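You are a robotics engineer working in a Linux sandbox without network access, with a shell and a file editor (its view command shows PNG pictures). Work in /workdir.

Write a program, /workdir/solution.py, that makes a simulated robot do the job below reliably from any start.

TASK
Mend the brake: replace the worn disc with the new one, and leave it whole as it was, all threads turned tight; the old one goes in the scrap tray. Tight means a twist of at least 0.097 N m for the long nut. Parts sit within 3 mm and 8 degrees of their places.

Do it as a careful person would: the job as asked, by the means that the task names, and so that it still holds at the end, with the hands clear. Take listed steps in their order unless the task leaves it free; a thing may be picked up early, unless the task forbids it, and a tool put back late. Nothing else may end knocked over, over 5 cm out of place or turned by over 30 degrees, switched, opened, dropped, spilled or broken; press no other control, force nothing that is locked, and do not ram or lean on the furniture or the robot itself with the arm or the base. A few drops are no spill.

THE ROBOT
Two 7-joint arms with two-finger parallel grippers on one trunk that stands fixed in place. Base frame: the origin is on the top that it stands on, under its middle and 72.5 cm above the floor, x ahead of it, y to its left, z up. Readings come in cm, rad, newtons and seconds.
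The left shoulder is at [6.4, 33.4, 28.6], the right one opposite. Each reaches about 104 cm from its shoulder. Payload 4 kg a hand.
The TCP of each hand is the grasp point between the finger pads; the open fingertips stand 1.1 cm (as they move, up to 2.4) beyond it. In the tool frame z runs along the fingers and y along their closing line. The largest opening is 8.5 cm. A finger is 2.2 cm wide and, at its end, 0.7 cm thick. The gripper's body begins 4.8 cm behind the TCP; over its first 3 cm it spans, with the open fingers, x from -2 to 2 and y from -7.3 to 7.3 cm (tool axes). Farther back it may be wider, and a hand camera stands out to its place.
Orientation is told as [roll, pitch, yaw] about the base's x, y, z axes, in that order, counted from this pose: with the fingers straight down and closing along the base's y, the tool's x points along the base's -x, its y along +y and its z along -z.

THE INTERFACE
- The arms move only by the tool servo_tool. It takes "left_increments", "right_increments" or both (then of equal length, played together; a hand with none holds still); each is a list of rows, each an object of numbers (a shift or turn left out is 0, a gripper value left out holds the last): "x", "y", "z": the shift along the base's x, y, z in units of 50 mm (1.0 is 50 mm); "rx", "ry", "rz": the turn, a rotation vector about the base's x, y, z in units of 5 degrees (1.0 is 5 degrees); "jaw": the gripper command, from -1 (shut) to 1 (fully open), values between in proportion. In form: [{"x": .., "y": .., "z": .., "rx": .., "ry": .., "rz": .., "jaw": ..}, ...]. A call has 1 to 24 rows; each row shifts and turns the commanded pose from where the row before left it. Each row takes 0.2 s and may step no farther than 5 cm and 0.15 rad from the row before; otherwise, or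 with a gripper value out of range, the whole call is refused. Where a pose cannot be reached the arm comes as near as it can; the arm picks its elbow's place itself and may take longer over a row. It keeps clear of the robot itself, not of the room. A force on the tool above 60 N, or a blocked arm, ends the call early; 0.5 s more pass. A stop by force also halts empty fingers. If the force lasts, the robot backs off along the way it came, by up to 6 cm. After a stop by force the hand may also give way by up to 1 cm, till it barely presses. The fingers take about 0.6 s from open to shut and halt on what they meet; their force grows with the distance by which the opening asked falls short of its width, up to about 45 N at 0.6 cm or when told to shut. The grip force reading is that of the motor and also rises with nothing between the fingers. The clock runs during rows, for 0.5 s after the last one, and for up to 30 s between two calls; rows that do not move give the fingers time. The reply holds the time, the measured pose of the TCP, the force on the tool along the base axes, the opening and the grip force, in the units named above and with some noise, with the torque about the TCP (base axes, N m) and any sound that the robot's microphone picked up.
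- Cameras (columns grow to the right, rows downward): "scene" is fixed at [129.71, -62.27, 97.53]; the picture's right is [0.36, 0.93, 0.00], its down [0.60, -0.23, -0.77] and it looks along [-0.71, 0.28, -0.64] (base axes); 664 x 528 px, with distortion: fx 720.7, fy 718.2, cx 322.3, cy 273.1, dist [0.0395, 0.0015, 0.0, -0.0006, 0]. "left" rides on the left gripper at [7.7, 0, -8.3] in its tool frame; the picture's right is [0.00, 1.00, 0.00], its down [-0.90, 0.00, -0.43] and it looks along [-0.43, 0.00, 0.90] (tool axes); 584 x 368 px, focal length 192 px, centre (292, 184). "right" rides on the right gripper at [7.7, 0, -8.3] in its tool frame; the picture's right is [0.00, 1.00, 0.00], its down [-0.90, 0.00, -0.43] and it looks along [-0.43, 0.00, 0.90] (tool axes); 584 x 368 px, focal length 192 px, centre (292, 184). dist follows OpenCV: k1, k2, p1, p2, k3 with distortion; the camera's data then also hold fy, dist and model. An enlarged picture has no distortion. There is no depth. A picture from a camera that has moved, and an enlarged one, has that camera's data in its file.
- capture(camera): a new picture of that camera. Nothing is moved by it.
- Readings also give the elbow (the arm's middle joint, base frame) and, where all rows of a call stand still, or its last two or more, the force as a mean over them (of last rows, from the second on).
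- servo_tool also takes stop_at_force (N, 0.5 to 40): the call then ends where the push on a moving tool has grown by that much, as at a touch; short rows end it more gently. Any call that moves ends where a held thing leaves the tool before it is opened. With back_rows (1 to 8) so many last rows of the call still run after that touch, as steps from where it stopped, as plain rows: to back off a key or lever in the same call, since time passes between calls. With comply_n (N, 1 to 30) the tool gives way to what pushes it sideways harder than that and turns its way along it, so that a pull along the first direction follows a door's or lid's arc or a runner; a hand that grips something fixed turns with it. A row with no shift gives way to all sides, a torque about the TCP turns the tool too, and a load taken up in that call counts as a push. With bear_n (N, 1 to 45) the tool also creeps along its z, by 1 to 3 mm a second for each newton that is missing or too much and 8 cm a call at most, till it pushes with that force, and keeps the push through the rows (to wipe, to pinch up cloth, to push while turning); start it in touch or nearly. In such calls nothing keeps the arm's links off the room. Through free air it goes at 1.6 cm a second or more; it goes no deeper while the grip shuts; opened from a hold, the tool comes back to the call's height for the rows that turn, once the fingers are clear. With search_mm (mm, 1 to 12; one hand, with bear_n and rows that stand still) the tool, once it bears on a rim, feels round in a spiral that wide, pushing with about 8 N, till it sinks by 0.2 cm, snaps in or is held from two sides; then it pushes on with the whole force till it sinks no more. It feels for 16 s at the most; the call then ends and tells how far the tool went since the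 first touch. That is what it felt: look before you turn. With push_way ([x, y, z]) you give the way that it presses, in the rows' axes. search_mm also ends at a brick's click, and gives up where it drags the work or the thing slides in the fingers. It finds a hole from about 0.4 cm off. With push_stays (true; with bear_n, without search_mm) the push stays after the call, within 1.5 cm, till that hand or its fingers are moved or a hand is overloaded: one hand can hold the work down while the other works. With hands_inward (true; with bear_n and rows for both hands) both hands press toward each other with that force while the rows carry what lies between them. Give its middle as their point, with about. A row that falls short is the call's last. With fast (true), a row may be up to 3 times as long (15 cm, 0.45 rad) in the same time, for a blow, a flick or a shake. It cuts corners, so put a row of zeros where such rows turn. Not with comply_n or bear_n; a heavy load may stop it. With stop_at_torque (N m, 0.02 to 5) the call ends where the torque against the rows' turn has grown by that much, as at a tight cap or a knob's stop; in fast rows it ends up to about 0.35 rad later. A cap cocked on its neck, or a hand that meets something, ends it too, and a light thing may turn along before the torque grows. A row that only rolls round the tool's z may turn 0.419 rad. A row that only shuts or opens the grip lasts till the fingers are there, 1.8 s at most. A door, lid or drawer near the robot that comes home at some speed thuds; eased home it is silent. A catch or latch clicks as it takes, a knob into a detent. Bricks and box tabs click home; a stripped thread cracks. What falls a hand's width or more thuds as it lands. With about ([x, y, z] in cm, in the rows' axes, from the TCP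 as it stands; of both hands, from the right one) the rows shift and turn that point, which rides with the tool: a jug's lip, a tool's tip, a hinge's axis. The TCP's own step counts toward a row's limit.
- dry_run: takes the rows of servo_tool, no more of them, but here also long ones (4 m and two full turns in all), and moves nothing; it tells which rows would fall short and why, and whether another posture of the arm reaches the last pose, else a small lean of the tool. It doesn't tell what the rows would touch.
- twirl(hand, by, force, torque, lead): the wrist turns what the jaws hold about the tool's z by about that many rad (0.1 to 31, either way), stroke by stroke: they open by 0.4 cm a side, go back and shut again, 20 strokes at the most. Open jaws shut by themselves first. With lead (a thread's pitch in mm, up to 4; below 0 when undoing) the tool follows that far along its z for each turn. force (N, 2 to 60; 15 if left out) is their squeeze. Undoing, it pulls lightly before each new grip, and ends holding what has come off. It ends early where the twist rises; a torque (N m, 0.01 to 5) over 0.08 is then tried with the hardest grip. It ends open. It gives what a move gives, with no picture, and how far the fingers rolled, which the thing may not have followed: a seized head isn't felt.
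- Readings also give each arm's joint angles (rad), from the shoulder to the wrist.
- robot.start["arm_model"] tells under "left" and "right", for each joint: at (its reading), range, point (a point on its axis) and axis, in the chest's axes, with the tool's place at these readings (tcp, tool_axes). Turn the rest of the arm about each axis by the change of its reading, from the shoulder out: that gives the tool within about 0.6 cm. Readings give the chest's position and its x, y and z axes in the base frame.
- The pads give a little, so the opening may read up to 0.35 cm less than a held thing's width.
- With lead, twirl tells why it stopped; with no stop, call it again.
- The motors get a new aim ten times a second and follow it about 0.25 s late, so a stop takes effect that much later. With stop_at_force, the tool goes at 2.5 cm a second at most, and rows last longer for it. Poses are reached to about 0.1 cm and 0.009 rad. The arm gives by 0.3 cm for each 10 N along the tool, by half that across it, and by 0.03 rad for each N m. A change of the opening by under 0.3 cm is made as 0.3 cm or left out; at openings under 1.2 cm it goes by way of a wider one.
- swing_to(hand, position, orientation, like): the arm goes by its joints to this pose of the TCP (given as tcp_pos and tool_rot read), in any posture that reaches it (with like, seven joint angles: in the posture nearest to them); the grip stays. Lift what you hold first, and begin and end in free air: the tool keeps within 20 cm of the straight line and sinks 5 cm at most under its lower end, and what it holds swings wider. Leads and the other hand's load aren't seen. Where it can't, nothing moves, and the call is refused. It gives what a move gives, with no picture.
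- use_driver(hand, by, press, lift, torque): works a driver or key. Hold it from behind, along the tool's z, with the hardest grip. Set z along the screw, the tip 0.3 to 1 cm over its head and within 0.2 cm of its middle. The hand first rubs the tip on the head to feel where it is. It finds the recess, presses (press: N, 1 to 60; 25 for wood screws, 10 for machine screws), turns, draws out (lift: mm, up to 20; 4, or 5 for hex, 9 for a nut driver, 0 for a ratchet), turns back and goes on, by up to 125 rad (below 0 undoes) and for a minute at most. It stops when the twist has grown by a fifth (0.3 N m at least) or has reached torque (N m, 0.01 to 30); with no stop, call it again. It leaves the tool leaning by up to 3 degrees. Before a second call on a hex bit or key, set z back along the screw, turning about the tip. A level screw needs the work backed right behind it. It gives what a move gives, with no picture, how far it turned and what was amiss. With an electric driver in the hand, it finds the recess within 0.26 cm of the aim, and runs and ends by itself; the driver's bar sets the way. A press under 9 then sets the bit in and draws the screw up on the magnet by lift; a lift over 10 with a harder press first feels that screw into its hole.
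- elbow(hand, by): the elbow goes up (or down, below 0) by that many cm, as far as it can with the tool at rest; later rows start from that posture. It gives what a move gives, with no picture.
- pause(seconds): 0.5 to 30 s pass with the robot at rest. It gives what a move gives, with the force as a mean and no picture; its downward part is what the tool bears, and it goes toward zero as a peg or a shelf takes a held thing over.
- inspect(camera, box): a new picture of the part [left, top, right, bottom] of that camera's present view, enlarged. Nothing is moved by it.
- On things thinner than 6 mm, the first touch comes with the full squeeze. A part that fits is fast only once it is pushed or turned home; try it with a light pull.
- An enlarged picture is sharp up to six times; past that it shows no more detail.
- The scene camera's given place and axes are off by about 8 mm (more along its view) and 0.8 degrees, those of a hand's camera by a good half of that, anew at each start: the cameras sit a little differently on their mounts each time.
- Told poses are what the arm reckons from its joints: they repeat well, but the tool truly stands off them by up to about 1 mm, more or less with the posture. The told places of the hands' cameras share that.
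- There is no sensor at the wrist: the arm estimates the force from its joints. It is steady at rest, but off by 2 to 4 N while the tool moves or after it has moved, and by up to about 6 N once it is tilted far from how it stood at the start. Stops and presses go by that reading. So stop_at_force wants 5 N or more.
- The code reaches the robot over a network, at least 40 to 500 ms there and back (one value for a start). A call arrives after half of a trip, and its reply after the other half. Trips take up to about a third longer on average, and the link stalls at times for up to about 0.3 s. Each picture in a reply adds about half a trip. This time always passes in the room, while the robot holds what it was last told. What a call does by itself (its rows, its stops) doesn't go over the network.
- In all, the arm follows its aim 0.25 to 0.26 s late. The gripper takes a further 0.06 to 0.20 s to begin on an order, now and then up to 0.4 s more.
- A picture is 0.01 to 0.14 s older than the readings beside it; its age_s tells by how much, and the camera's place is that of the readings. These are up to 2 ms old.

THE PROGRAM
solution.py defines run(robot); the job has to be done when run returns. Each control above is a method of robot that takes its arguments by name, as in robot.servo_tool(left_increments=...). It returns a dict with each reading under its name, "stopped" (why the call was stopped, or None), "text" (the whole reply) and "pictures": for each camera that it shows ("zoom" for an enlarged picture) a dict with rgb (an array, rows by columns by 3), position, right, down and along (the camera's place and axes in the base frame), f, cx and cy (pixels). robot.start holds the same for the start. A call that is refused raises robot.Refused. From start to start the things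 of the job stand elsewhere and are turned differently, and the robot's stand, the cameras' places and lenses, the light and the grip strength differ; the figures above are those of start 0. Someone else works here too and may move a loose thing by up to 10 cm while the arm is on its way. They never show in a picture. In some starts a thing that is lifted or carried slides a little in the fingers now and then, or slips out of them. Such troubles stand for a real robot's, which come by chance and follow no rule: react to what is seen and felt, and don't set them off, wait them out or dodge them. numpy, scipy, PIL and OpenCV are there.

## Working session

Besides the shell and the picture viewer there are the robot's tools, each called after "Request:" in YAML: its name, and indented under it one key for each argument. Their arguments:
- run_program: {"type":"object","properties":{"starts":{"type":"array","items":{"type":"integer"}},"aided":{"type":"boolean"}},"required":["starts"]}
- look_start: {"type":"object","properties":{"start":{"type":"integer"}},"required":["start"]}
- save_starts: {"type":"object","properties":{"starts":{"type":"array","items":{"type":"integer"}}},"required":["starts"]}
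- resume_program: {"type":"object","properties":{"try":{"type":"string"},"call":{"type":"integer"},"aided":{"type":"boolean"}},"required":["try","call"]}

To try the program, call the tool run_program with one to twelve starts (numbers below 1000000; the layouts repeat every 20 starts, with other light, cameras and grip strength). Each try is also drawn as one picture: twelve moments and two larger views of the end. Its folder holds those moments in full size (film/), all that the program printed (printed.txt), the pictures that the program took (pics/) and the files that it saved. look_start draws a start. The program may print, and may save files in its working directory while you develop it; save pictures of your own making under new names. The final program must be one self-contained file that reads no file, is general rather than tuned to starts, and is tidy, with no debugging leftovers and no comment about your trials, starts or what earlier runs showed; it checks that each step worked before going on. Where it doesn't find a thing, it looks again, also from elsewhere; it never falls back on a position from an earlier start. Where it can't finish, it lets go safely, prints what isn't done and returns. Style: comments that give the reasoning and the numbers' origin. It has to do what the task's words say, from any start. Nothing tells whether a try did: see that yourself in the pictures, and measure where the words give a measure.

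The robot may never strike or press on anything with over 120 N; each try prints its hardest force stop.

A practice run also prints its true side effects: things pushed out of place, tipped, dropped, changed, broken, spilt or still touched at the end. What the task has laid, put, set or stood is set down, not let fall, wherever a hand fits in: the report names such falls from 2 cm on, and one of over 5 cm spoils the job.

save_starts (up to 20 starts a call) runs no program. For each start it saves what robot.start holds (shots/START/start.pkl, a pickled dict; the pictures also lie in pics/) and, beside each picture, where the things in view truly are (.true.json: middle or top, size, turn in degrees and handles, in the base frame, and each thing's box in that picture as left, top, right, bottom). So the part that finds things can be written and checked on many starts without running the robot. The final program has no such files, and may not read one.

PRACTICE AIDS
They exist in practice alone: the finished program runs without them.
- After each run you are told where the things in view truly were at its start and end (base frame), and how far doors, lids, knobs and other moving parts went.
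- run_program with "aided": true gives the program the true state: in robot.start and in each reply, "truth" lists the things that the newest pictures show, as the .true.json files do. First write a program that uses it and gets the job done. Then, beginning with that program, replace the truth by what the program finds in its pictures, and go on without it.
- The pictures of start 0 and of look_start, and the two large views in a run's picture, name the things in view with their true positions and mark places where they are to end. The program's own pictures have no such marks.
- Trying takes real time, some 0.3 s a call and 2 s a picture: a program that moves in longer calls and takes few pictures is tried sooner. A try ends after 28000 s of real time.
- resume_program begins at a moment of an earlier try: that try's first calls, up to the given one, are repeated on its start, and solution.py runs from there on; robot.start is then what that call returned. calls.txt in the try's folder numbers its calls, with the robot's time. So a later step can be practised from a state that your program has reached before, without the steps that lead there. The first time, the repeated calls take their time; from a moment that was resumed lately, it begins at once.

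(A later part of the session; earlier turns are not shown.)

Request:
run_program:
  starts: [40,41,43,44,45,47,50,52,54,55,56,57]
  aided: true

```text
start 40: the program ran to its end; ended at 836 s after 109 calls; force stops 0; side effects: none; picture: runs/021_start40/film.png
truly, at the start (base frame, cm): new disc middle [20.6, -31.5, 1.1], turned -94.0 degrees; brake hood middle [35.0, -18.0, 14.0], turned 0.0 degrees; scrap tray top [65.0, -18.7, 0.4], turned -8.0 degrees; leaflet middle [38.6, 8.5, 13.3], turned 10.0 degrees
truly, at the end (base frame, cm): new disc middle [20.6, -31.5, 1.1], turned -94.0 degrees; brake magnet middle [35.0, -17.0, 13.3], turned 0.0 degrees; long nut middle [49.8, -22.2, 1.0], turned 119.0 degrees; long nut middle [49.3, -13.5, 1.0], turned -153.0 degrees; long nut middle [39.3, -20.5, 15.1], turned 70.0 degrees; brake hood middle [70.9, -3.2, 4.3], turned 0.0 degrees; worn disc middle [35.0, -18.0, 11.6], turned 0.0 degrees; scrap tray top [65.0, -18.7, 0.4], turned -8.0 degrees; leaflet middle [38.6, 8.5, 13.3], turned 10.0 degrees
Trying again: the long nut 2 slipped out of the fingers.
Stopped: there is no free place on the bench for the long nut 3. Not done: take off the long nut 3; take off the magnet; put the worn disc in the scrap tray; fit the new disc; fit the magnet; fit the long nut 1; fit the long nut 2; fit the long nut 3; fit the hood

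start 41: the program ran to its end; ended at 919 s after 186 calls; force stops 0; side effects: none; picture: runs/021_start41/film.png
truly, at the start (base frame, cm): new disc middle [31.2, -17.4, 1.1], turned 9.0 degrees; brake hood middle [55.0, -18.0, 14.0], turned 0.0 degrees; scrap tray top [85.7, -13.1, 0.4], turned -14.0 degrees; leaflet middle [48.1, 11.7, 13.3], turned -14.0 degrees
truly, at the end (base frame, cm): new disc middle [55.0, -18.0, 11.6], turned 61.0 degrees; brake magnet middle [55.0, -17.0, 13.3], turned 1.0 degrees; long nut middle [62.4, -16.7, 9.3], turned 177.0 degrees; long nut middle [68.5, -15.7, 1.0], turned -163.0 degrees; long nut middle [38.0, -24.2, 1.0], turned -119.0 degrees; brake hood middle [22.8, -6.0, 4.3], turned 46.0 degrees; worn disc middle [85.9, -11.9, 1.5], turned -15.0 degrees; scrap tray top [85.7, -13.1, 0.4], turned -14.0 degrees; leaflet middle [48.1, 11.7, 13.3], turned -14.0 degrees
Trying again: the long nut 2 slipped out of the fingers.
Trying again: the long nut 1 slipped out of the fingers.
Stopped: the long nut 1 lies where the hand can't take it. Not done: fit the long nut 1; fit the long nut 2; fit the long nut 3; fit the hood

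start 43: the program ran to its end; ended at 1481 s after 303 calls; force stops 0; side effects: none; picture: runs/021_start43/film.png
truly, at the start (base frame, cm): new disc middle [25.8, -24.3, 1.1], turned -57.0 degrees; brake hood middle [45.0, -18.0, 14.0], turned 0.0 degrees; scrap tray top [63.5, -13.6, 0.4], turned 4.0 degrees; leaflet middle [27.9, 12.9, 13.3], turned 0.0 degrees; scrap tray middle [63.5, -13.6, 1.8], turned 4.0 degrees
truly, at the end (base frame, cm): new disc middle [45.0, -18.0, 11.6], turned -120.0 degrees; brake magnet middle [45.0, -16.9, 13.3], turned 1.0 degrees; long nut middle [45.0, -13.0, 14.3], turned 103.0 degrees; long nut middle [40.7, -20.5, 14.3], turned -80.0 degrees; long nut middle [32.8, -5.1, 0.7], turned -59.0 degrees; brake hood middle [61.9, 3.9, 4.3], turned 15.0 degrees; worn disc middle [63.4, -13.6, 1.5], turned 4.0 degrees; scrap tray top [63.5, -13.6, 0.4], turned 4.0 degrees; scrap tray middle [63.5, -13.6, 1.8], turned 4.0 degrees; leaflet middle [27.9, 12.9, 13.3], turned 0.0 degrees
Trying again: the long nut 1 slipped out of the fingers.
Trying again: the long nut 3 slipped out of the fingers.
Trying again: the new disc slipped out of the fingers.
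Trying again: the long nut 2 is not where it was.
solution.py:1471: UserWarning: Gimbal lock detected. Setting third angle to zero since it is not possible to uniquely determine all angles.
  hold = self.bench.best_hold(arm, part, goals)
Stopped: the long nut 3 can't be brought to its place. Not done: fit the long nut 3; fit the hood

start 44: the program ran to its end; ended at 1789 s after 290 calls; force stops 0; side effects: none; picture: runs/021_start44/film.png
truly, at the start (base frame, cm): new disc middle [17.6, -21.5, 1.1], turned 166.0 degrees; brake hood middle [45.0, -18.0, 14.0], turned 0.0 degrees; scrap tray top [78.0, -17.5, 0.4], turned -18.0 degrees; leaflet middle [32.4, 10.2, 13.3], turned 17.0 degrees
truly, at the end (base frame, cm): new disc middle [45.0, -18.0, 11.6], turned 121.0 degrees; brake magnet middle [68.5, -21.1, 3.0], turned -99.0 degrees; long nut middle [61.1, -24.9, 1.0], turned -179.0 degrees; long nut middle [50.6, -8.3, 0.7], turned 159.0 degrees; brake hood middle [62.0, -4.0, 4.3], turned 21.0 degrees; worn disc middle [77.4, -16.3, 1.5], turned -18.0 degrees; scrap tray top [80.5, -16.6, 0.4], turned -16.0 degrees; leaflet middle [32.4, 10.2, 13.3], turned 17.0 degrees
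Trying again: the hood slipped out of the fingers.
Trying again: the long nut 3 slipped out of the fingers.
Trying again: the magnet slipped out of the fingers.
Trying again: the magnet slipped out of the fingers.
Trying again: the magnet is not where it was.
Trying again: the magnet is not where it was.
Trying again: the magnet slipped out of the fingers.
Stopped: the magnet lies where the hand can't take it. Not done: fit the magnet; fit the long nut 1; fit the long nut 2; fit the long nut 3; fit the hood

start 45: the program ran to its end; ended at 1528 s after 194 calls; force stops 0; side effects: bk worn was dropped, not set down; picture: runs/021_start45/film.png
truly, at the start (base frame, cm): new disc middle [34.4, -28.5, 1.1], turned 52.0 degrees; brake hood middle [55.0, -18.0, 14.0], turned 0.0 degrees; scrap tray top [88.9, -16.1, 0.4], turned 7.0 degrees; leaflet middle [60.1, 17.5, 13.3], turned 12.0 degrees
truly, at the end (base frame, cm): new disc middle [34.4, -28.5, 1.1], turned 52.0 degrees; brake magnet middle [35.5, -13.2, 2.0], turned 15.0 degrees; long nut middle [64.5, -20.3, 0.7], turned -4.0 degrees; long nut middle [58.8, -4.1, 1.0], turned -120.0 degrees; long nut middle [75.5, -8.2, 0.7], turned -3.0 degrees; brake hood middle [35.4, 4.0, 4.3], turned 23.0 degrees; worn disc middle [70.7, -22.7, 1.1], turned -165.0 degrees; scrap tray top [89.1, -16.0, 0.4], turned 6.0 degrees; leaflet middle [60.3, 17.7, 13.3], turned 12.0 degrees
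Trying again: the hood slipped out of the fingers.
Trying again: the worn disc slipped out of the fingers.
Stopped: the worn disc is not to be seen. Not done: put the worn disc in the scrap tray; fit the new disc; fit the magnet; fit the long nut 1; fit the long nut 2; fit the long nut 3; fit the hood

start 47: the program ran to its end; ended at 2011 s after 377 calls; force stops 0; side effects: none; picture: runs/021_start47/film.png
truly, at the start (base frame, cm): new disc middle [32.5, -32.4, 1.1], turned -42.0 degrees; brake hood middle [35.0, -18.0, 14.0], turned 0.0 degrees; scrap tray top [67.4, -28.3, 0.4], turned 4.0 degrees; leaflet middle [30.7, 5.5, 13.3], turned -11.0 degrees; scrap tray middle [67.4, -28.3, 1.8], turned 4.0 degrees
truly, at the end (base frame, cm): new disc middle [35.0, -18.0, 11.6], turned 1.0 degrees; brake magnet middle [35.1, -17.0, 13.3], turned 0.0 degrees; long nut middle [35.0, -13.0, 14.3], turned -140.0 degrees; long nut middle [30.7, -20.5, 14.3], turned 155.0 degrees; long nut middle [47.2, -18.2, 0.7], turned -113.0 degrees; brake hood middle [63.9, -9.2, 4.3], turned -4.0 degrees; worn disc middle [67.5, -28.4, 1.5], turned -10.0 degrees; scrap tray top [67.5, -28.3, 0.4], turned 4.0 degrees; leaflet middle [30.7, 5.5, 13.3], turned -11.0 degrees
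Trying again: the hood slipped out of the fingers.
Trying again: the right hand stopped 0.1 cm short: None.
Trying again: the hand can't get there: out of reach.
Trying again: the long nut 3 slipped out of the fingers.
Trying again: the new disc slipped out of the fingers.
Trying again: the new disc slipped out of the fingers.
Trying again: the magnet slipped out of the fingers.
Trying again: the long nut 1 is not where it was.
Trying again: the long nut 1 slipped out of the fingers.
Stopped: the long nut 3 lies where the hand can't take it. Not done: fit the long nut 3; fit the hood

start 50: the program ran to its end; ended at 1146 s after 227 calls; force stops 0; side effects: none; picture: runs/021_start50/film.png
truly, at the start (base frame, cm): new disc middle [35.1, -12.0, 1.1], turned 48.0 degrees; brake hood middle [55.0, -18.0, 14.0], turned 0.0 degrees; scrap tray top [83.8, -12.1, 0.4], turned 1.0 degrees; leaflet middle [36.4, 9.7, 13.3], turned 5.0 degrees
truly, at the end (base frame, cm): new disc middle [55.0, -18.0, 11.6], turned 3.0 degrees; brake magnet middle [55.0, -17.0, 13.3], turned 0.0 degrees; long nut middle [55.0, -13.0, 14.3], turned 154.0 degrees; long nut middle [45.0, -11.1, 0.7], turned 88.0 degrees; long nut middle [55.0, -6.3, 1.0], turned 6.0 degrees; brake hood middle [37.1, -25.1, 4.3], turned 15.0 degrees; worn disc middle [81.5, -12.1, 1.5], turned -16.0 degrees; scrap tray top [83.8, -12.1, 0.4], turned 1.0 degrees; leaflet middle [36.4, 9.7, 13.3], turned 5.0 degrees
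Trying again: the long nut 3 slipped out of the fingers.
Trying again: the magnet slipped out of the fingers.
Trying again: the magnet slipped out of the fingers.
Trying again: the long nut 2 is not where it was.
Trying again: the long nut 2 slipped out of the fingers.
Stopped: the long nut 2 lies where the hand can't take it. Not done: fit the long nut 2; fit the long nut 3; fit the hood

start 52: the program ran to its end; ended at 1936 s after 358 calls; force stops 0; side effects: none; picture: runs/021_start52/film.png
truly, at the start (base frame, cm): new disc middle [24.1, -27.1, 1.1], turned -45.0 degrees; brake hood middle [45.0, -18.0, 14.0], turned 0.0 degrees; scrap tray top [74.5, -12.0, 0.4], turned -7.0 degrees; leaflet middle [33.7, 13.0, 13.3], turned -16.0 degrees
truly, at the end (base frame, cm): new disc middle [45.0, -18.0, 11.6], turned 116.0 degrees; brake hood middle [45.0, -18.0, 14.0], turned 1.0 degrees; worn disc middle [74.5, -12.1, 1.5], turned -7.0 degrees; scrap tray top [74.5, -12.0, 0.4], turned -7.0 degrees; leaflet middle [33.7, 13.0, 13.3], turned -16.0 degrees
Trying again: the long nut 2 slipped out of the fingers.
Trying again: the long nut 3 slipped out of the fingers.
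Trying again: the magnet slipped out of the fingers.
Trying again: the new disc slipped out of the fingers.
Trying again: the new disc is not where it was.
Trying again: the new disc slipped out of the fingers.
Trying again: the new disc slipped out of the fingers.
Trying again: the long nut 3 is not where it was.
Trying again: the long nut 3 is not where it was.

start 54: the program ran to its end; ended at 1448 s after 321 calls; force stops 0; side effects: none; picture: runs/021_start54/film.png
truly, at the start (base frame, cm): new disc middle [20.1, -22.4, 1.1], turned 164.0 degrees; brake hood middle [45.0, -18.0, 14.0], turned 0.0 degrees; scrap tray top [65.4, -25.8, 0.4], turned -18.0 degrees; leaflet middle [29.7, 4.6, 13.3], turned -4.0 degrees; scrap tray middle [65.4, -25.8, 1.8], turned -18.0 degrees
truly, at the end (base frame, cm): new disc middle [45.0, -18.0, 11.6], turned 120.0 degrees; brake magnet middle [45.0, -17.0, 13.3], turned 1.0 degrees; long nut middle [45.0, -13.0, 14.3], turned -20.0 degrees; long nut middle [63.2, -16.3, 1.0], turned 168.0 degrees; long nut middle [68.8, -13.2, 1.0], turned -149.0 degrees; brake hood middle [62.9, 3.9, 4.3], turned 15.0 degrees; worn disc middle [65.4, -25.8, 1.5], turned -17.0 degrees; scrap tray top [65.4, -25.8, 0.4], turned -18.0 degrees; leaflet middle [29.7, 4.6, 13.3], turned -4.0 degrees; scrap tray middle [65.4, -25.8, 1.8], turned -18.0 degrees
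Trying again: the hand can't get there: out of reach.
Trying again: the hand can't get there: out of reach.
Trying again: the new disc slipped out of the fingers.
Trying again: the new disc slipped out of the fingers.
Trying again: the new disc slipped out of the fingers.
Trying again: the long nut 1 is not where it was.
Trying again: the long nut 2 is not where it was.
Stopped: the long nut 2 lies where the hand can't take it. Not done: fit the long nut 2; fit the long nut 3; fit the hood

start 55: the program ran to its end; ended at 569 s after 118 calls; force stops 0; side effects: bk hood on the floor; picture: runs/021_start55/film.png
truly, at the start (base frame, cm): new disc middle [25.9, -40.4, 1.1], turned -98.0 degrees; brake hood middle [18.0, -15.0, 14.0], turned 90.0 degrees; scrap tray top [19.3, 16.4, 0.4], turned 113.0 degrees
truly, at the end (base frame, cm): new disc middle [25.9, -40.4, 1.1], turned -98.0 degrees; brake magnet middle [17.0, -15.0, 13.3], turned 90.0 degrees; long nut middle [13.0, -15.0, 14.4], turned 90.0 degrees; long nut middle [20.5, -19.3, 14.4], turned 90.0 degrees; long nut middle [20.5, -10.7, 14.4], turned 90.0 degrees; worn disc middle [18.0, -15.0, 11.6], turned 90.0 degrees; scrap tray top [19.3, 16.4, 0.4], turned 113.0 degrees; leaflet middle [-14.0, -27.9, 13.3], turned 99.0 degrees
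Trying again: the hood slipped out of the fingers.
Stopped: the hood is not to be seen. Not done: take off the hood; take off the long nut 1; take off the long nut 2; take off the long nut 3; take off the magnet; put the worn disc in the scrap tray; fit the new disc; fit the magnet; fit the long nut 1; fit the long nut 2; fit the long nut 3; fit the hood

start 56: the program ran to its end; ended at 737 s after 86 calls; force stops 0; side effects: none; picture: runs/021_start56/film.png
truly, at the start (base frame, cm): new disc middle [37.9, -24.7, 1.1], turned 171.0 degrees; brake hood middle [55.0, -18.0, 14.0], turned 0.0 degrees; scrap tray top [77.0, -20.9, 0.4], turned 9.0 degrees; leaflet middle [55.0, 10.0, 13.3], turned 19.0 degrees
truly, at the end (base frame, cm): new disc middle [37.9, -24.7, 1.1], turned 171.0 degrees; brake magnet middle [55.0, -17.0, 13.3], turned 0.0 degrees; long nut middle [66.2, -5.2, 1.0], turned -149.0 degrees; long nut middle [65.9, -9.9, 0.7], turned -166.0 degrees; long nut middle [56.5, -22.8, 11.3], turned -17.0 degrees; brake hood middle [30.1, -14.3, 4.3], turned 15.0 degrees; worn disc middle [55.0, -18.0, 11.6], turned 0.0 degrees; scrap tray top [77.0, -20.9, 0.4], turned 9.0 degrees; leaflet middle [55.0, 10.0, 13.3], turned 19.0 degrees; scrap tray middle [77.0, -20.9, 1.8], turned 9.0 degrees
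Trying again: the long nut 2 slipped out of the fingers.
Trying again: the long nut 3 slipped out of the fingers.
Stopped: the long nut 3 lies where the hand can't take it. Not done: take off the long nut 3; take off the magnet; put the worn disc in the scrap tray; fit the new disc; fit the magnet; fit the long nut 1; fit the long nut 2; fit the long nut 3; fit the hood

start 57: the program ran to its end; ended at 1572 s after 266 calls; force stops 0; side effects: bk worn was dropped, not set down; picture: runs/021_start57/film.png
truly, at the start (base frame, cm): new disc middle [27.0, -11.0, 1.1], turned 166.0 degrees; brake hood middle [18.0, 5.0, 14.0], turned 90.0 degrees; scrap tray top [22.0, 24.3, 0.4], turned 91.0 degrees; scrap tray middle [22.0, 24.3, 1.8], turned 91.0 degrees
truly, at the end (base frame, cm): new disc middle [18.0, 5.0, 11.6], turned 148.0 degrees; brake hood middle [18.0, 5.0, 14.0], turned -32.0 degrees; worn disc middle [24.9, 24.4, 1.5], turned -54.0 degrees; scrap tray top [22.3, 24.3, 0.4], turned 91.0 degrees; scrap tray middle [22.3, 24.3, 1.8], turned 91.0 degrees
Trying again: the hood slipped out of the fingers.
Trying again: the magnet slipped out of the fingers.
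Trying again: the worn disc slipped out of the fingers.
Trying again: the worn disc slipped out of the fingers.
Trying again: the hood slipped out of the fingers.
```

```bash
cd /workdir && ls && wc -l src/* dev/* && cat build.sh && cat src/a_head.py src/b_parts.py
```

```text
build.sh
dev
lastrun.sh
off.sh
old
pics
runs
sheet.py
shots
solution.py
src
start0
summ.py
   101 src/a_head.py
   212 src/b_parts.py
   359 src/c_vision.py
   218 src/d_arm.py
   327 src/e_bench.py
   611 src/f_job.py
    71 dev/base.py
     1 dev/chaos.py
    22 dev/e1.py
    31 dev/e2.py
    15 dev/e3.py
    23 dev/e4.py
    27 dev/e5.py
    28 dev/e6.py
    33 dev/e7.py
    25 dev/e8.py
    75 dev/fitdims.py
   176 dev/hooks.py
    26 dev/kin.py
    67 dev/off.py
    27 dev/plan20.py
    38 dev/s1.py
     6 dev/sub.py
    15 dev/t1.py
    31 dev/x.py
  2565 total
#!/bin/bash
# build.sh [dev]: joins the modules into solution.py
cd /workdir
if [ "$1" = dev ]; then cat src/*.py dev/hooks.py $2 > solution.py; else cat src/*.py > solution.py; fi
python3 -m py_compile solution.py && rm -rf __pycache__; wc -l solution.py; date
"""Mend the motor brake: swap the worn disc for the new one and close the brake again.

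The order follows the leaflet, first backwards and then forwards: hood, three long nuts,
magnet, disc. One arm does the work. Its hand camera is calibrated on the hood, and every
part is then found by fitting its known edges to enlarged pictures: before it is taken, in
the fingers, and once more after it is put in place.

Units are cm, rad, N and N m. A part's frame has its origin in the middle of its underside.
"""
import re
from contextlib import suppress
from functools import partial
from itertools import islice

import cv2
import numpy as np
from scipy import ndimage
from scipy.spatial.transform import Rotation

UP = np.array([0.0, 0.0, 1.0])
SIXTH = np.pi / 3


class Trouble(Exception):
    """A step could not be done; the text says why."""


class Impasse(Trouble):
    """Trouble that another attempt won't cure."""


# ---------------------------------------------------------------- poses

def wrap(angle, period=2 * np.pi):
    return (angle + period / 2) % period - period / 2


def flat(vector):
    """Length of a vector's level part."""
    return float(np.hypot(vector[0], vector[1]))


def heading(angle):
    return np.array([np.cos(angle), np.sin(angle), 0.0])


def pose(position, yaw=0.0, pitch=0.0, roll=0.0):
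    """A 4 x 4 pose. For a hand, the angles count from 'fingers down', as its readings do:
    the camera then lies toward -x of this frame, and the fingers close along its y."""
    matrix = np.eye(4)
    matrix[:3, :3] = Rotation.from_euler("xyz", [roll, pitch, yaw]).as_matrix()
    matrix[:3, 3] = position
    return matrix


def nudge(six):
    """The pose of a small shift and rotation vector."""
    matrix = np.eye(4)
    matrix[:3, :3] = Rotation.from_rotvec(six[3:]).as_matrix()
    matrix[:3, 3] = six[:3]
    return matrix


def shifted(matrix, by):
    return pose(by) @ matrix


def at_height(matrix, z):
    return shifted(matrix, UP * (z - matrix[2, 3]))


def carried(matrix, points):
    """Points of a frame, seen from outside it. A stack of poses gives a stack of results."""
    moved = np.asarray(points, float) @ np.swapaxes(matrix[..., :3, :3], -1, -2)
    return moved + (matrix[..., None, :3, 3] if matrix.ndim > 2 else matrix[:3, 3])


def turned(matrix, angle):
    """A pose turned about its own z."""
    return matrix @ pose((0, 0, 0), angle)


def place_of(matrix):
    return matrix[..., :3, 3].copy()


def yaw_of(matrix):
    """Read from the y axis, which stays level when a hand pitches."""
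    return float(np.arctan2(-matrix[0, 1], matrix[1, 1]))


def apart(first, second):
    """The distance and the angle between two poses."""
    rest = np.linalg.inv(first) @ second
    return np.linalg.norm(rest[:3, 3]), Rotation.from_matrix(rest[:3, :3]).magnitude()


def lean_of(matrix):
    return np.arccos(np.clip(matrix[..., 2, 2], -1, 1))


# ---------------------------------------------------------------- the parts
# Sizes were measured by fitting circles to calibrated pictures, to about 0.03 cm.

def circle(radius, z, count, x=0.0, y=0.0):
    """Edge points as rows of (place, tangent)."""
    turn = (np.arange(count) + 0.5) * 2 * np.pi / count
    cos, sin, zero = np.cos(turn), np.sin(turn), np.zeros(count)
    return np.c_[x + radius * cos, y + radius * sin, z + zero, -sin, cos, zero]


def polygon(corners, z, per_side):
    """Edge points on the sides of a level polygon, keeping off its corners."""
    corners = np.asarray(corners, float)
    rows = []
    for start, end in zip(corners, np.roll(corners, -1, axis=0)):
        way = (end - start) / np.linalg.norm(end - start)
        rows += [[*(start + share * (end - start)), z, *way, 0.0]
                 for share in np.linspace(0.14, 0.86, per_side)]
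    return np.array(rows)


def hexagon(across_flats, z, per_side):
    """With a corner on x and flats facing y, as the fingers hold it at the same yaw."""
    return polygon([heading(k * SIXTH)[:2] * across_flats / 3 ** 0.5 for k in range(6)],
                   z, per_side)


def rectangle(half_x, half_y, z, per_side):
    return polygon([(half_x, half_y), (-half_x, half_y), (-half_x, -half_y), (half_x, -half_y)],
                   z, per_side)


def ridges(across_flats, length, count):
    """Edge points along the six ridges of a hexagonal bar."""
    return np.array([[*heading(k * SIXTH)[:2] * across_flats / 3 ** 0.5, z, *UP]
                     for k in range(6) for z in np.linspace(0.1, 0.9, count) * length])


class Shape:
    """Edges to look for, the turn after which they repeat (0 if the shape is round), and
    the cylinders (radius, bottom, top) that the shape is made of."""

    def __init__(self, edges, period=0.0, body=(), radius=None):
        edges = np.vstack(edges)
        self.points, self.tangents = edges[:, :3], edges[:, 3:]
        self.period, self.body = period, body
        self.radius = radius or float(np.hypot(*self.points[:, :2].T).max())
        self.height = body[-1][2] if body else float(self.points[:, 2].max())

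    def middle(self, where):
        return carried(where, UP * self.height / 2)

    def resting(self, lean):
        """The pose in which it leans by so much, its y side uppermost, and just touches the
        bench with its middle over the origin."""
        lowest = min(z * np.cos(lean) - radius * np.sin(lean)
                     for radius, *ends in self.body for z in ends)
        return pose((0, self.height / 2 * np.sin(lean), -lowest), roll=lean)


STUDS = [heading(np.pi / 2 + k * 2 * SIXTH) * 5.0 for k in range(3)]


def lug_holes(radius, z):
    return [circle(radius, z, 16, *stud[:2]) for stud in STUDS]


HOOD_BODY = [(6.25, 0, 6.25), (5.75, 6.25, 6.8), (1.85, 6.8, 8.55)]
HOOD_TOP = [circle(1.7, 8.6, 24), circle(1.9, 8.4, 24), circle(5.75, 6.8, 56), circle(6.25, 6.25, 56)]
HOOD_FOOT = [circle(6.25, 0, 56), circle(6.0, 0, 56)]
MAGNET_BODY = [(3.8, 0, 2.45), (2.0, 2.45, 3.9)]
MAGNET_TOP = [circle(2.0, 3.9, 32), circle(0.85, 3.9, 20), circle(3.8, 2.45, 48)]
MAGNET_FOOT = [circle(3.8, 0, 48), circle(1.9, 0, 32)]
DISC_BODY = [(3.8, 0, 0.78), (1.68, 0.78, 2.1)]
DISC_TOP = [circle(3.8, 0.78, 40), circle(2.6, 0.78, 36), circle(1.68, 2.1, 24), hexagon(2.06, 2.1, 8)]
DISC_FOOT = [circle(3.8, 0, 40), circle(2.6, 0, 36), hexagon(2.06, 0, 8)]
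NUT_BODY = [(0.63, 0, 2.0)]
NUT_TOP = [circle(0.43, 2.0, 30), hexagon(1.24, 1.98, 7), hexagon(1.27, 0.02, 7)]

HOOD = Shape(HOOD_TOP, 0.0, HOOD_BODY)
MAGNET = Shape(MAGNET_TOP + lug_holes(0.47, 2.0), 2 * SIXTH, MAGNET_BODY, radius=5.9)
# With the nuts on, their bores show where the holes in the lugs are.
CLAMPED_MAGNET = Shape(MAGNET_TOP + lug_holes(0.43, 4.0), 2 * SIXTH, MAGNET_BODY)
DISC = Shape(DISC_TOP, SIXTH, DISC_BODY)
NUT = Shape(NUT_TOP, SIXTH, NUT_BODY, radius=0.75)
TRAY_HALVES = (8.0, 7.0)
TRAY = Shape([rectangle(*TRAY_HALVES, 3.5, 14), rectangle(7.73, 6.73, 3.5, 14)], np.pi)
PLATE = Shape([rectangle(8.5, 8.5, 0.6, 16)], np.pi / 2, [(6.4, 0.6, 10.5)])

# Heights over the bench, which is the base frame's z = 0: the parts' undersides on the motor.
HOOD_SEAT, DISC_SEAT, MAGNET_SEAT, NUT_SEAT = 9.7, 10.5, 11.35, 13.35
STUD_TOP, TRAY_FLOOR = 14.8, 0.4


# ---------------------------------------------------------------- holding them

MAX_OPENING = 8.5
HALF_FINGER = 1.1
QUARTER = np.pi / 2
ALL_ROUND = np.arange(24) * SIXTH / 4


def finger_reach(opening):
    """How far the fingertips stand beyond the TCP: 1.1 cm when open, 2.4 cm when shut."""
    return float(np.interp(opening, [0, 2, 3.8, 5.7, 8.5], [2.4, 2.4, 2.3, 2.0, 1.1]))


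def over_face(z):
    """Fingertips that end at height z, just over the face that a boss stands on. A pitched
    hand grips nearer to its tips' lower corner, and that corner stays at this height."""
    return lambda pitch: (-0.5 * np.clip(pitch / 0.3, -1, 1) * np.cos(pitch), 0,
                          z + HALF_FINGER * abs(np.sin(pitch)))


def past_edge(y, z):
    """Fingertips that reach 0.7 cm beyond a point on a rim."""
    return lambda pitch: (-0.7 * np.sin(pitch), y, z - 0.7 * np.cos(pitch))


def by_nuts_end(pitch):
    """Fingertips on a lying nut: one corner clears the bench now, the other once it stands."""
    return (np.sign(pitch) * (HALF_FINGER * np.cos(pitch) - 0.55), 0,
            0.22 + HALF_FINGER * abs(np.sin(pitch)))


class Lie:
    """One way in which a part can rest. It leans by lean and shows the edges of shape. The
    fingers close on width, with their tips' middle at tips(pitch) in the part's frame, from
    any of the yaws and pitches (degrees, to either side). Those holds can set it down at
    the leans in aims: onward, which is a step nearer to upright, or else as it was."""

    def __init__(self, lean, shape, width, tips, yaws, pitches, onward=0.0):
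        self.lean, self.shape, self.width, self.aims = lean, shape, width, sorted({onward, lean})
        # The opening on the way in and out. Beside a nut on the motor there is less room.
        self.wide = min(width + (1.1 if shape.body is NUT_BODY else 1.6), MAX_OPENING)
        pitches = np.radians(sorted({side * pitch for pitch in pitches for side in (1, -1)}))
        self.holds = np.array([pose((0, 0, 0), yaw) @ pose(tips(pitch), 0, pitch)
                               @ pose(UP * finger_reach(width))
                               for pitch in pitches for yaw in yaws])


def round_lies(shape, top, foot, boss, face, rim, onward):
    """The lies of a part with a boss (its width) on a face (its height). Upright or on its
    side it is held by the boss; upside down by its rim: (width, tips, yaws)."""
    both, under = (Shape(edges, shape.period, shape.body, shape.radius) for edges in (top + foot[:1], foot))
    return [Lie(0.0, shape, boss, over_face(face + 0.25), ALL_ROUND, range(0, 46, 5)),
            Lie(QUARTER, both, boss, over_face(face + 0.25), ALL_ROUND, range(30, 61, 5)),
            Lie(np.pi, under, *rim, range(120, 181, 15), onward)]


# A hand near the bench can pitch by some 45 to 60 degrees either way, so a hold turns a part
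# by little more than a quarter turn. Hood and magnet rest on their side in between. The disc
# can't, but it tips upright by itself from under 80 degrees.
HOOD_LIES = round_lies(HOOD, HOOD_TOP, HOOD_FOOT, 3.8, 6.85,
                       (0.25, past_edge(6.12, 0.9), ALL_ROUND), QUARTER)
MAGNET_LIES = round_lies(MAGNET, MAGNET_TOP, MAGNET_FOOT + lug_holes(0.47, 1.4), 4.0, 2.45,
                         (7.6, past_edge(0, 0.6), QUARTER + ALL_ROUND[::4]), QUARTER)
DISC_LIES = round_lies(DISC, DISC_TOP, DISC_FOOT, 3.4, 0.72,
                       (7.6, past_edge(0, 0.4), ALL_ROUND), np.radians(73))
# A lying nut turns two ridges to the fingers.
NUT_LIES = [Lie(0.0, NUT, 1.3, over_face(0.85), ALL_ROUND[::4], range(0, 21, 5)),
            Lie(QUARTER, Shape(NUT_TOP + [circle(0.43, 0, 30), ridges(1.27, 2.0, 14)], SIXTH, NUT_BODY),
                1.42, by_nuts_end, (QUARTER, -QUARTER), range(30, 91, 5))]


class Thing:
    """A loose thing; pose is where it was last seen or put, None if that isn't known."""

    def __init__(self, name, shape, colour=None):
        self.name, self.shape, self.colour = name, shape, colour
        self.pose = None
        self.mounted = False            # whether it is in its place on the motor
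        self.lost_at = None             # where it was last known to be, while it is missing

    @property
    def outline(self):
        """The edges that it shows as it lies."""
        return self.shape

    def lose(self):
        self.lost_at, self.pose, self.mounted = self.shape.middle(self.pose), None, False


class Part(Thing):
    """A part of the brake; seat is its pose on the motor."""

    def __init__(self, name, lies, colour=None):
        super().__init__(name, lies[0].shape, colour)
        self.lies, self.seat, self.handled = lies, None, False
        # How far the hand may lean at the seat (rad). A nut is turned about the hand's axis.
        self.seat_lean = 0.06 if self.shape is NUT else 0.6

    def mount(self, where):
        self.pose, self.seat, self.mounted = where, where, True

    def lie_at(self, lean):
        return min(self.lies, key=lambda lie: abs(lie.lean - lean))

    @property
    def lie(self):
        return self.lie_at(lean_of(self.pose))

    @property
    def outline(self):
        return self.lie.shape

    @property
    def on_bench(self):
        """Whether it rests on the bare bench, rather than on or against something else."""
        rest = self.shape.resting(self.lie.lean)
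        return abs(lean_of(self.pose) - self.lie.lean) < 0.05 and self.pose[2, 3] - rest[2, 3] < 0.25
```

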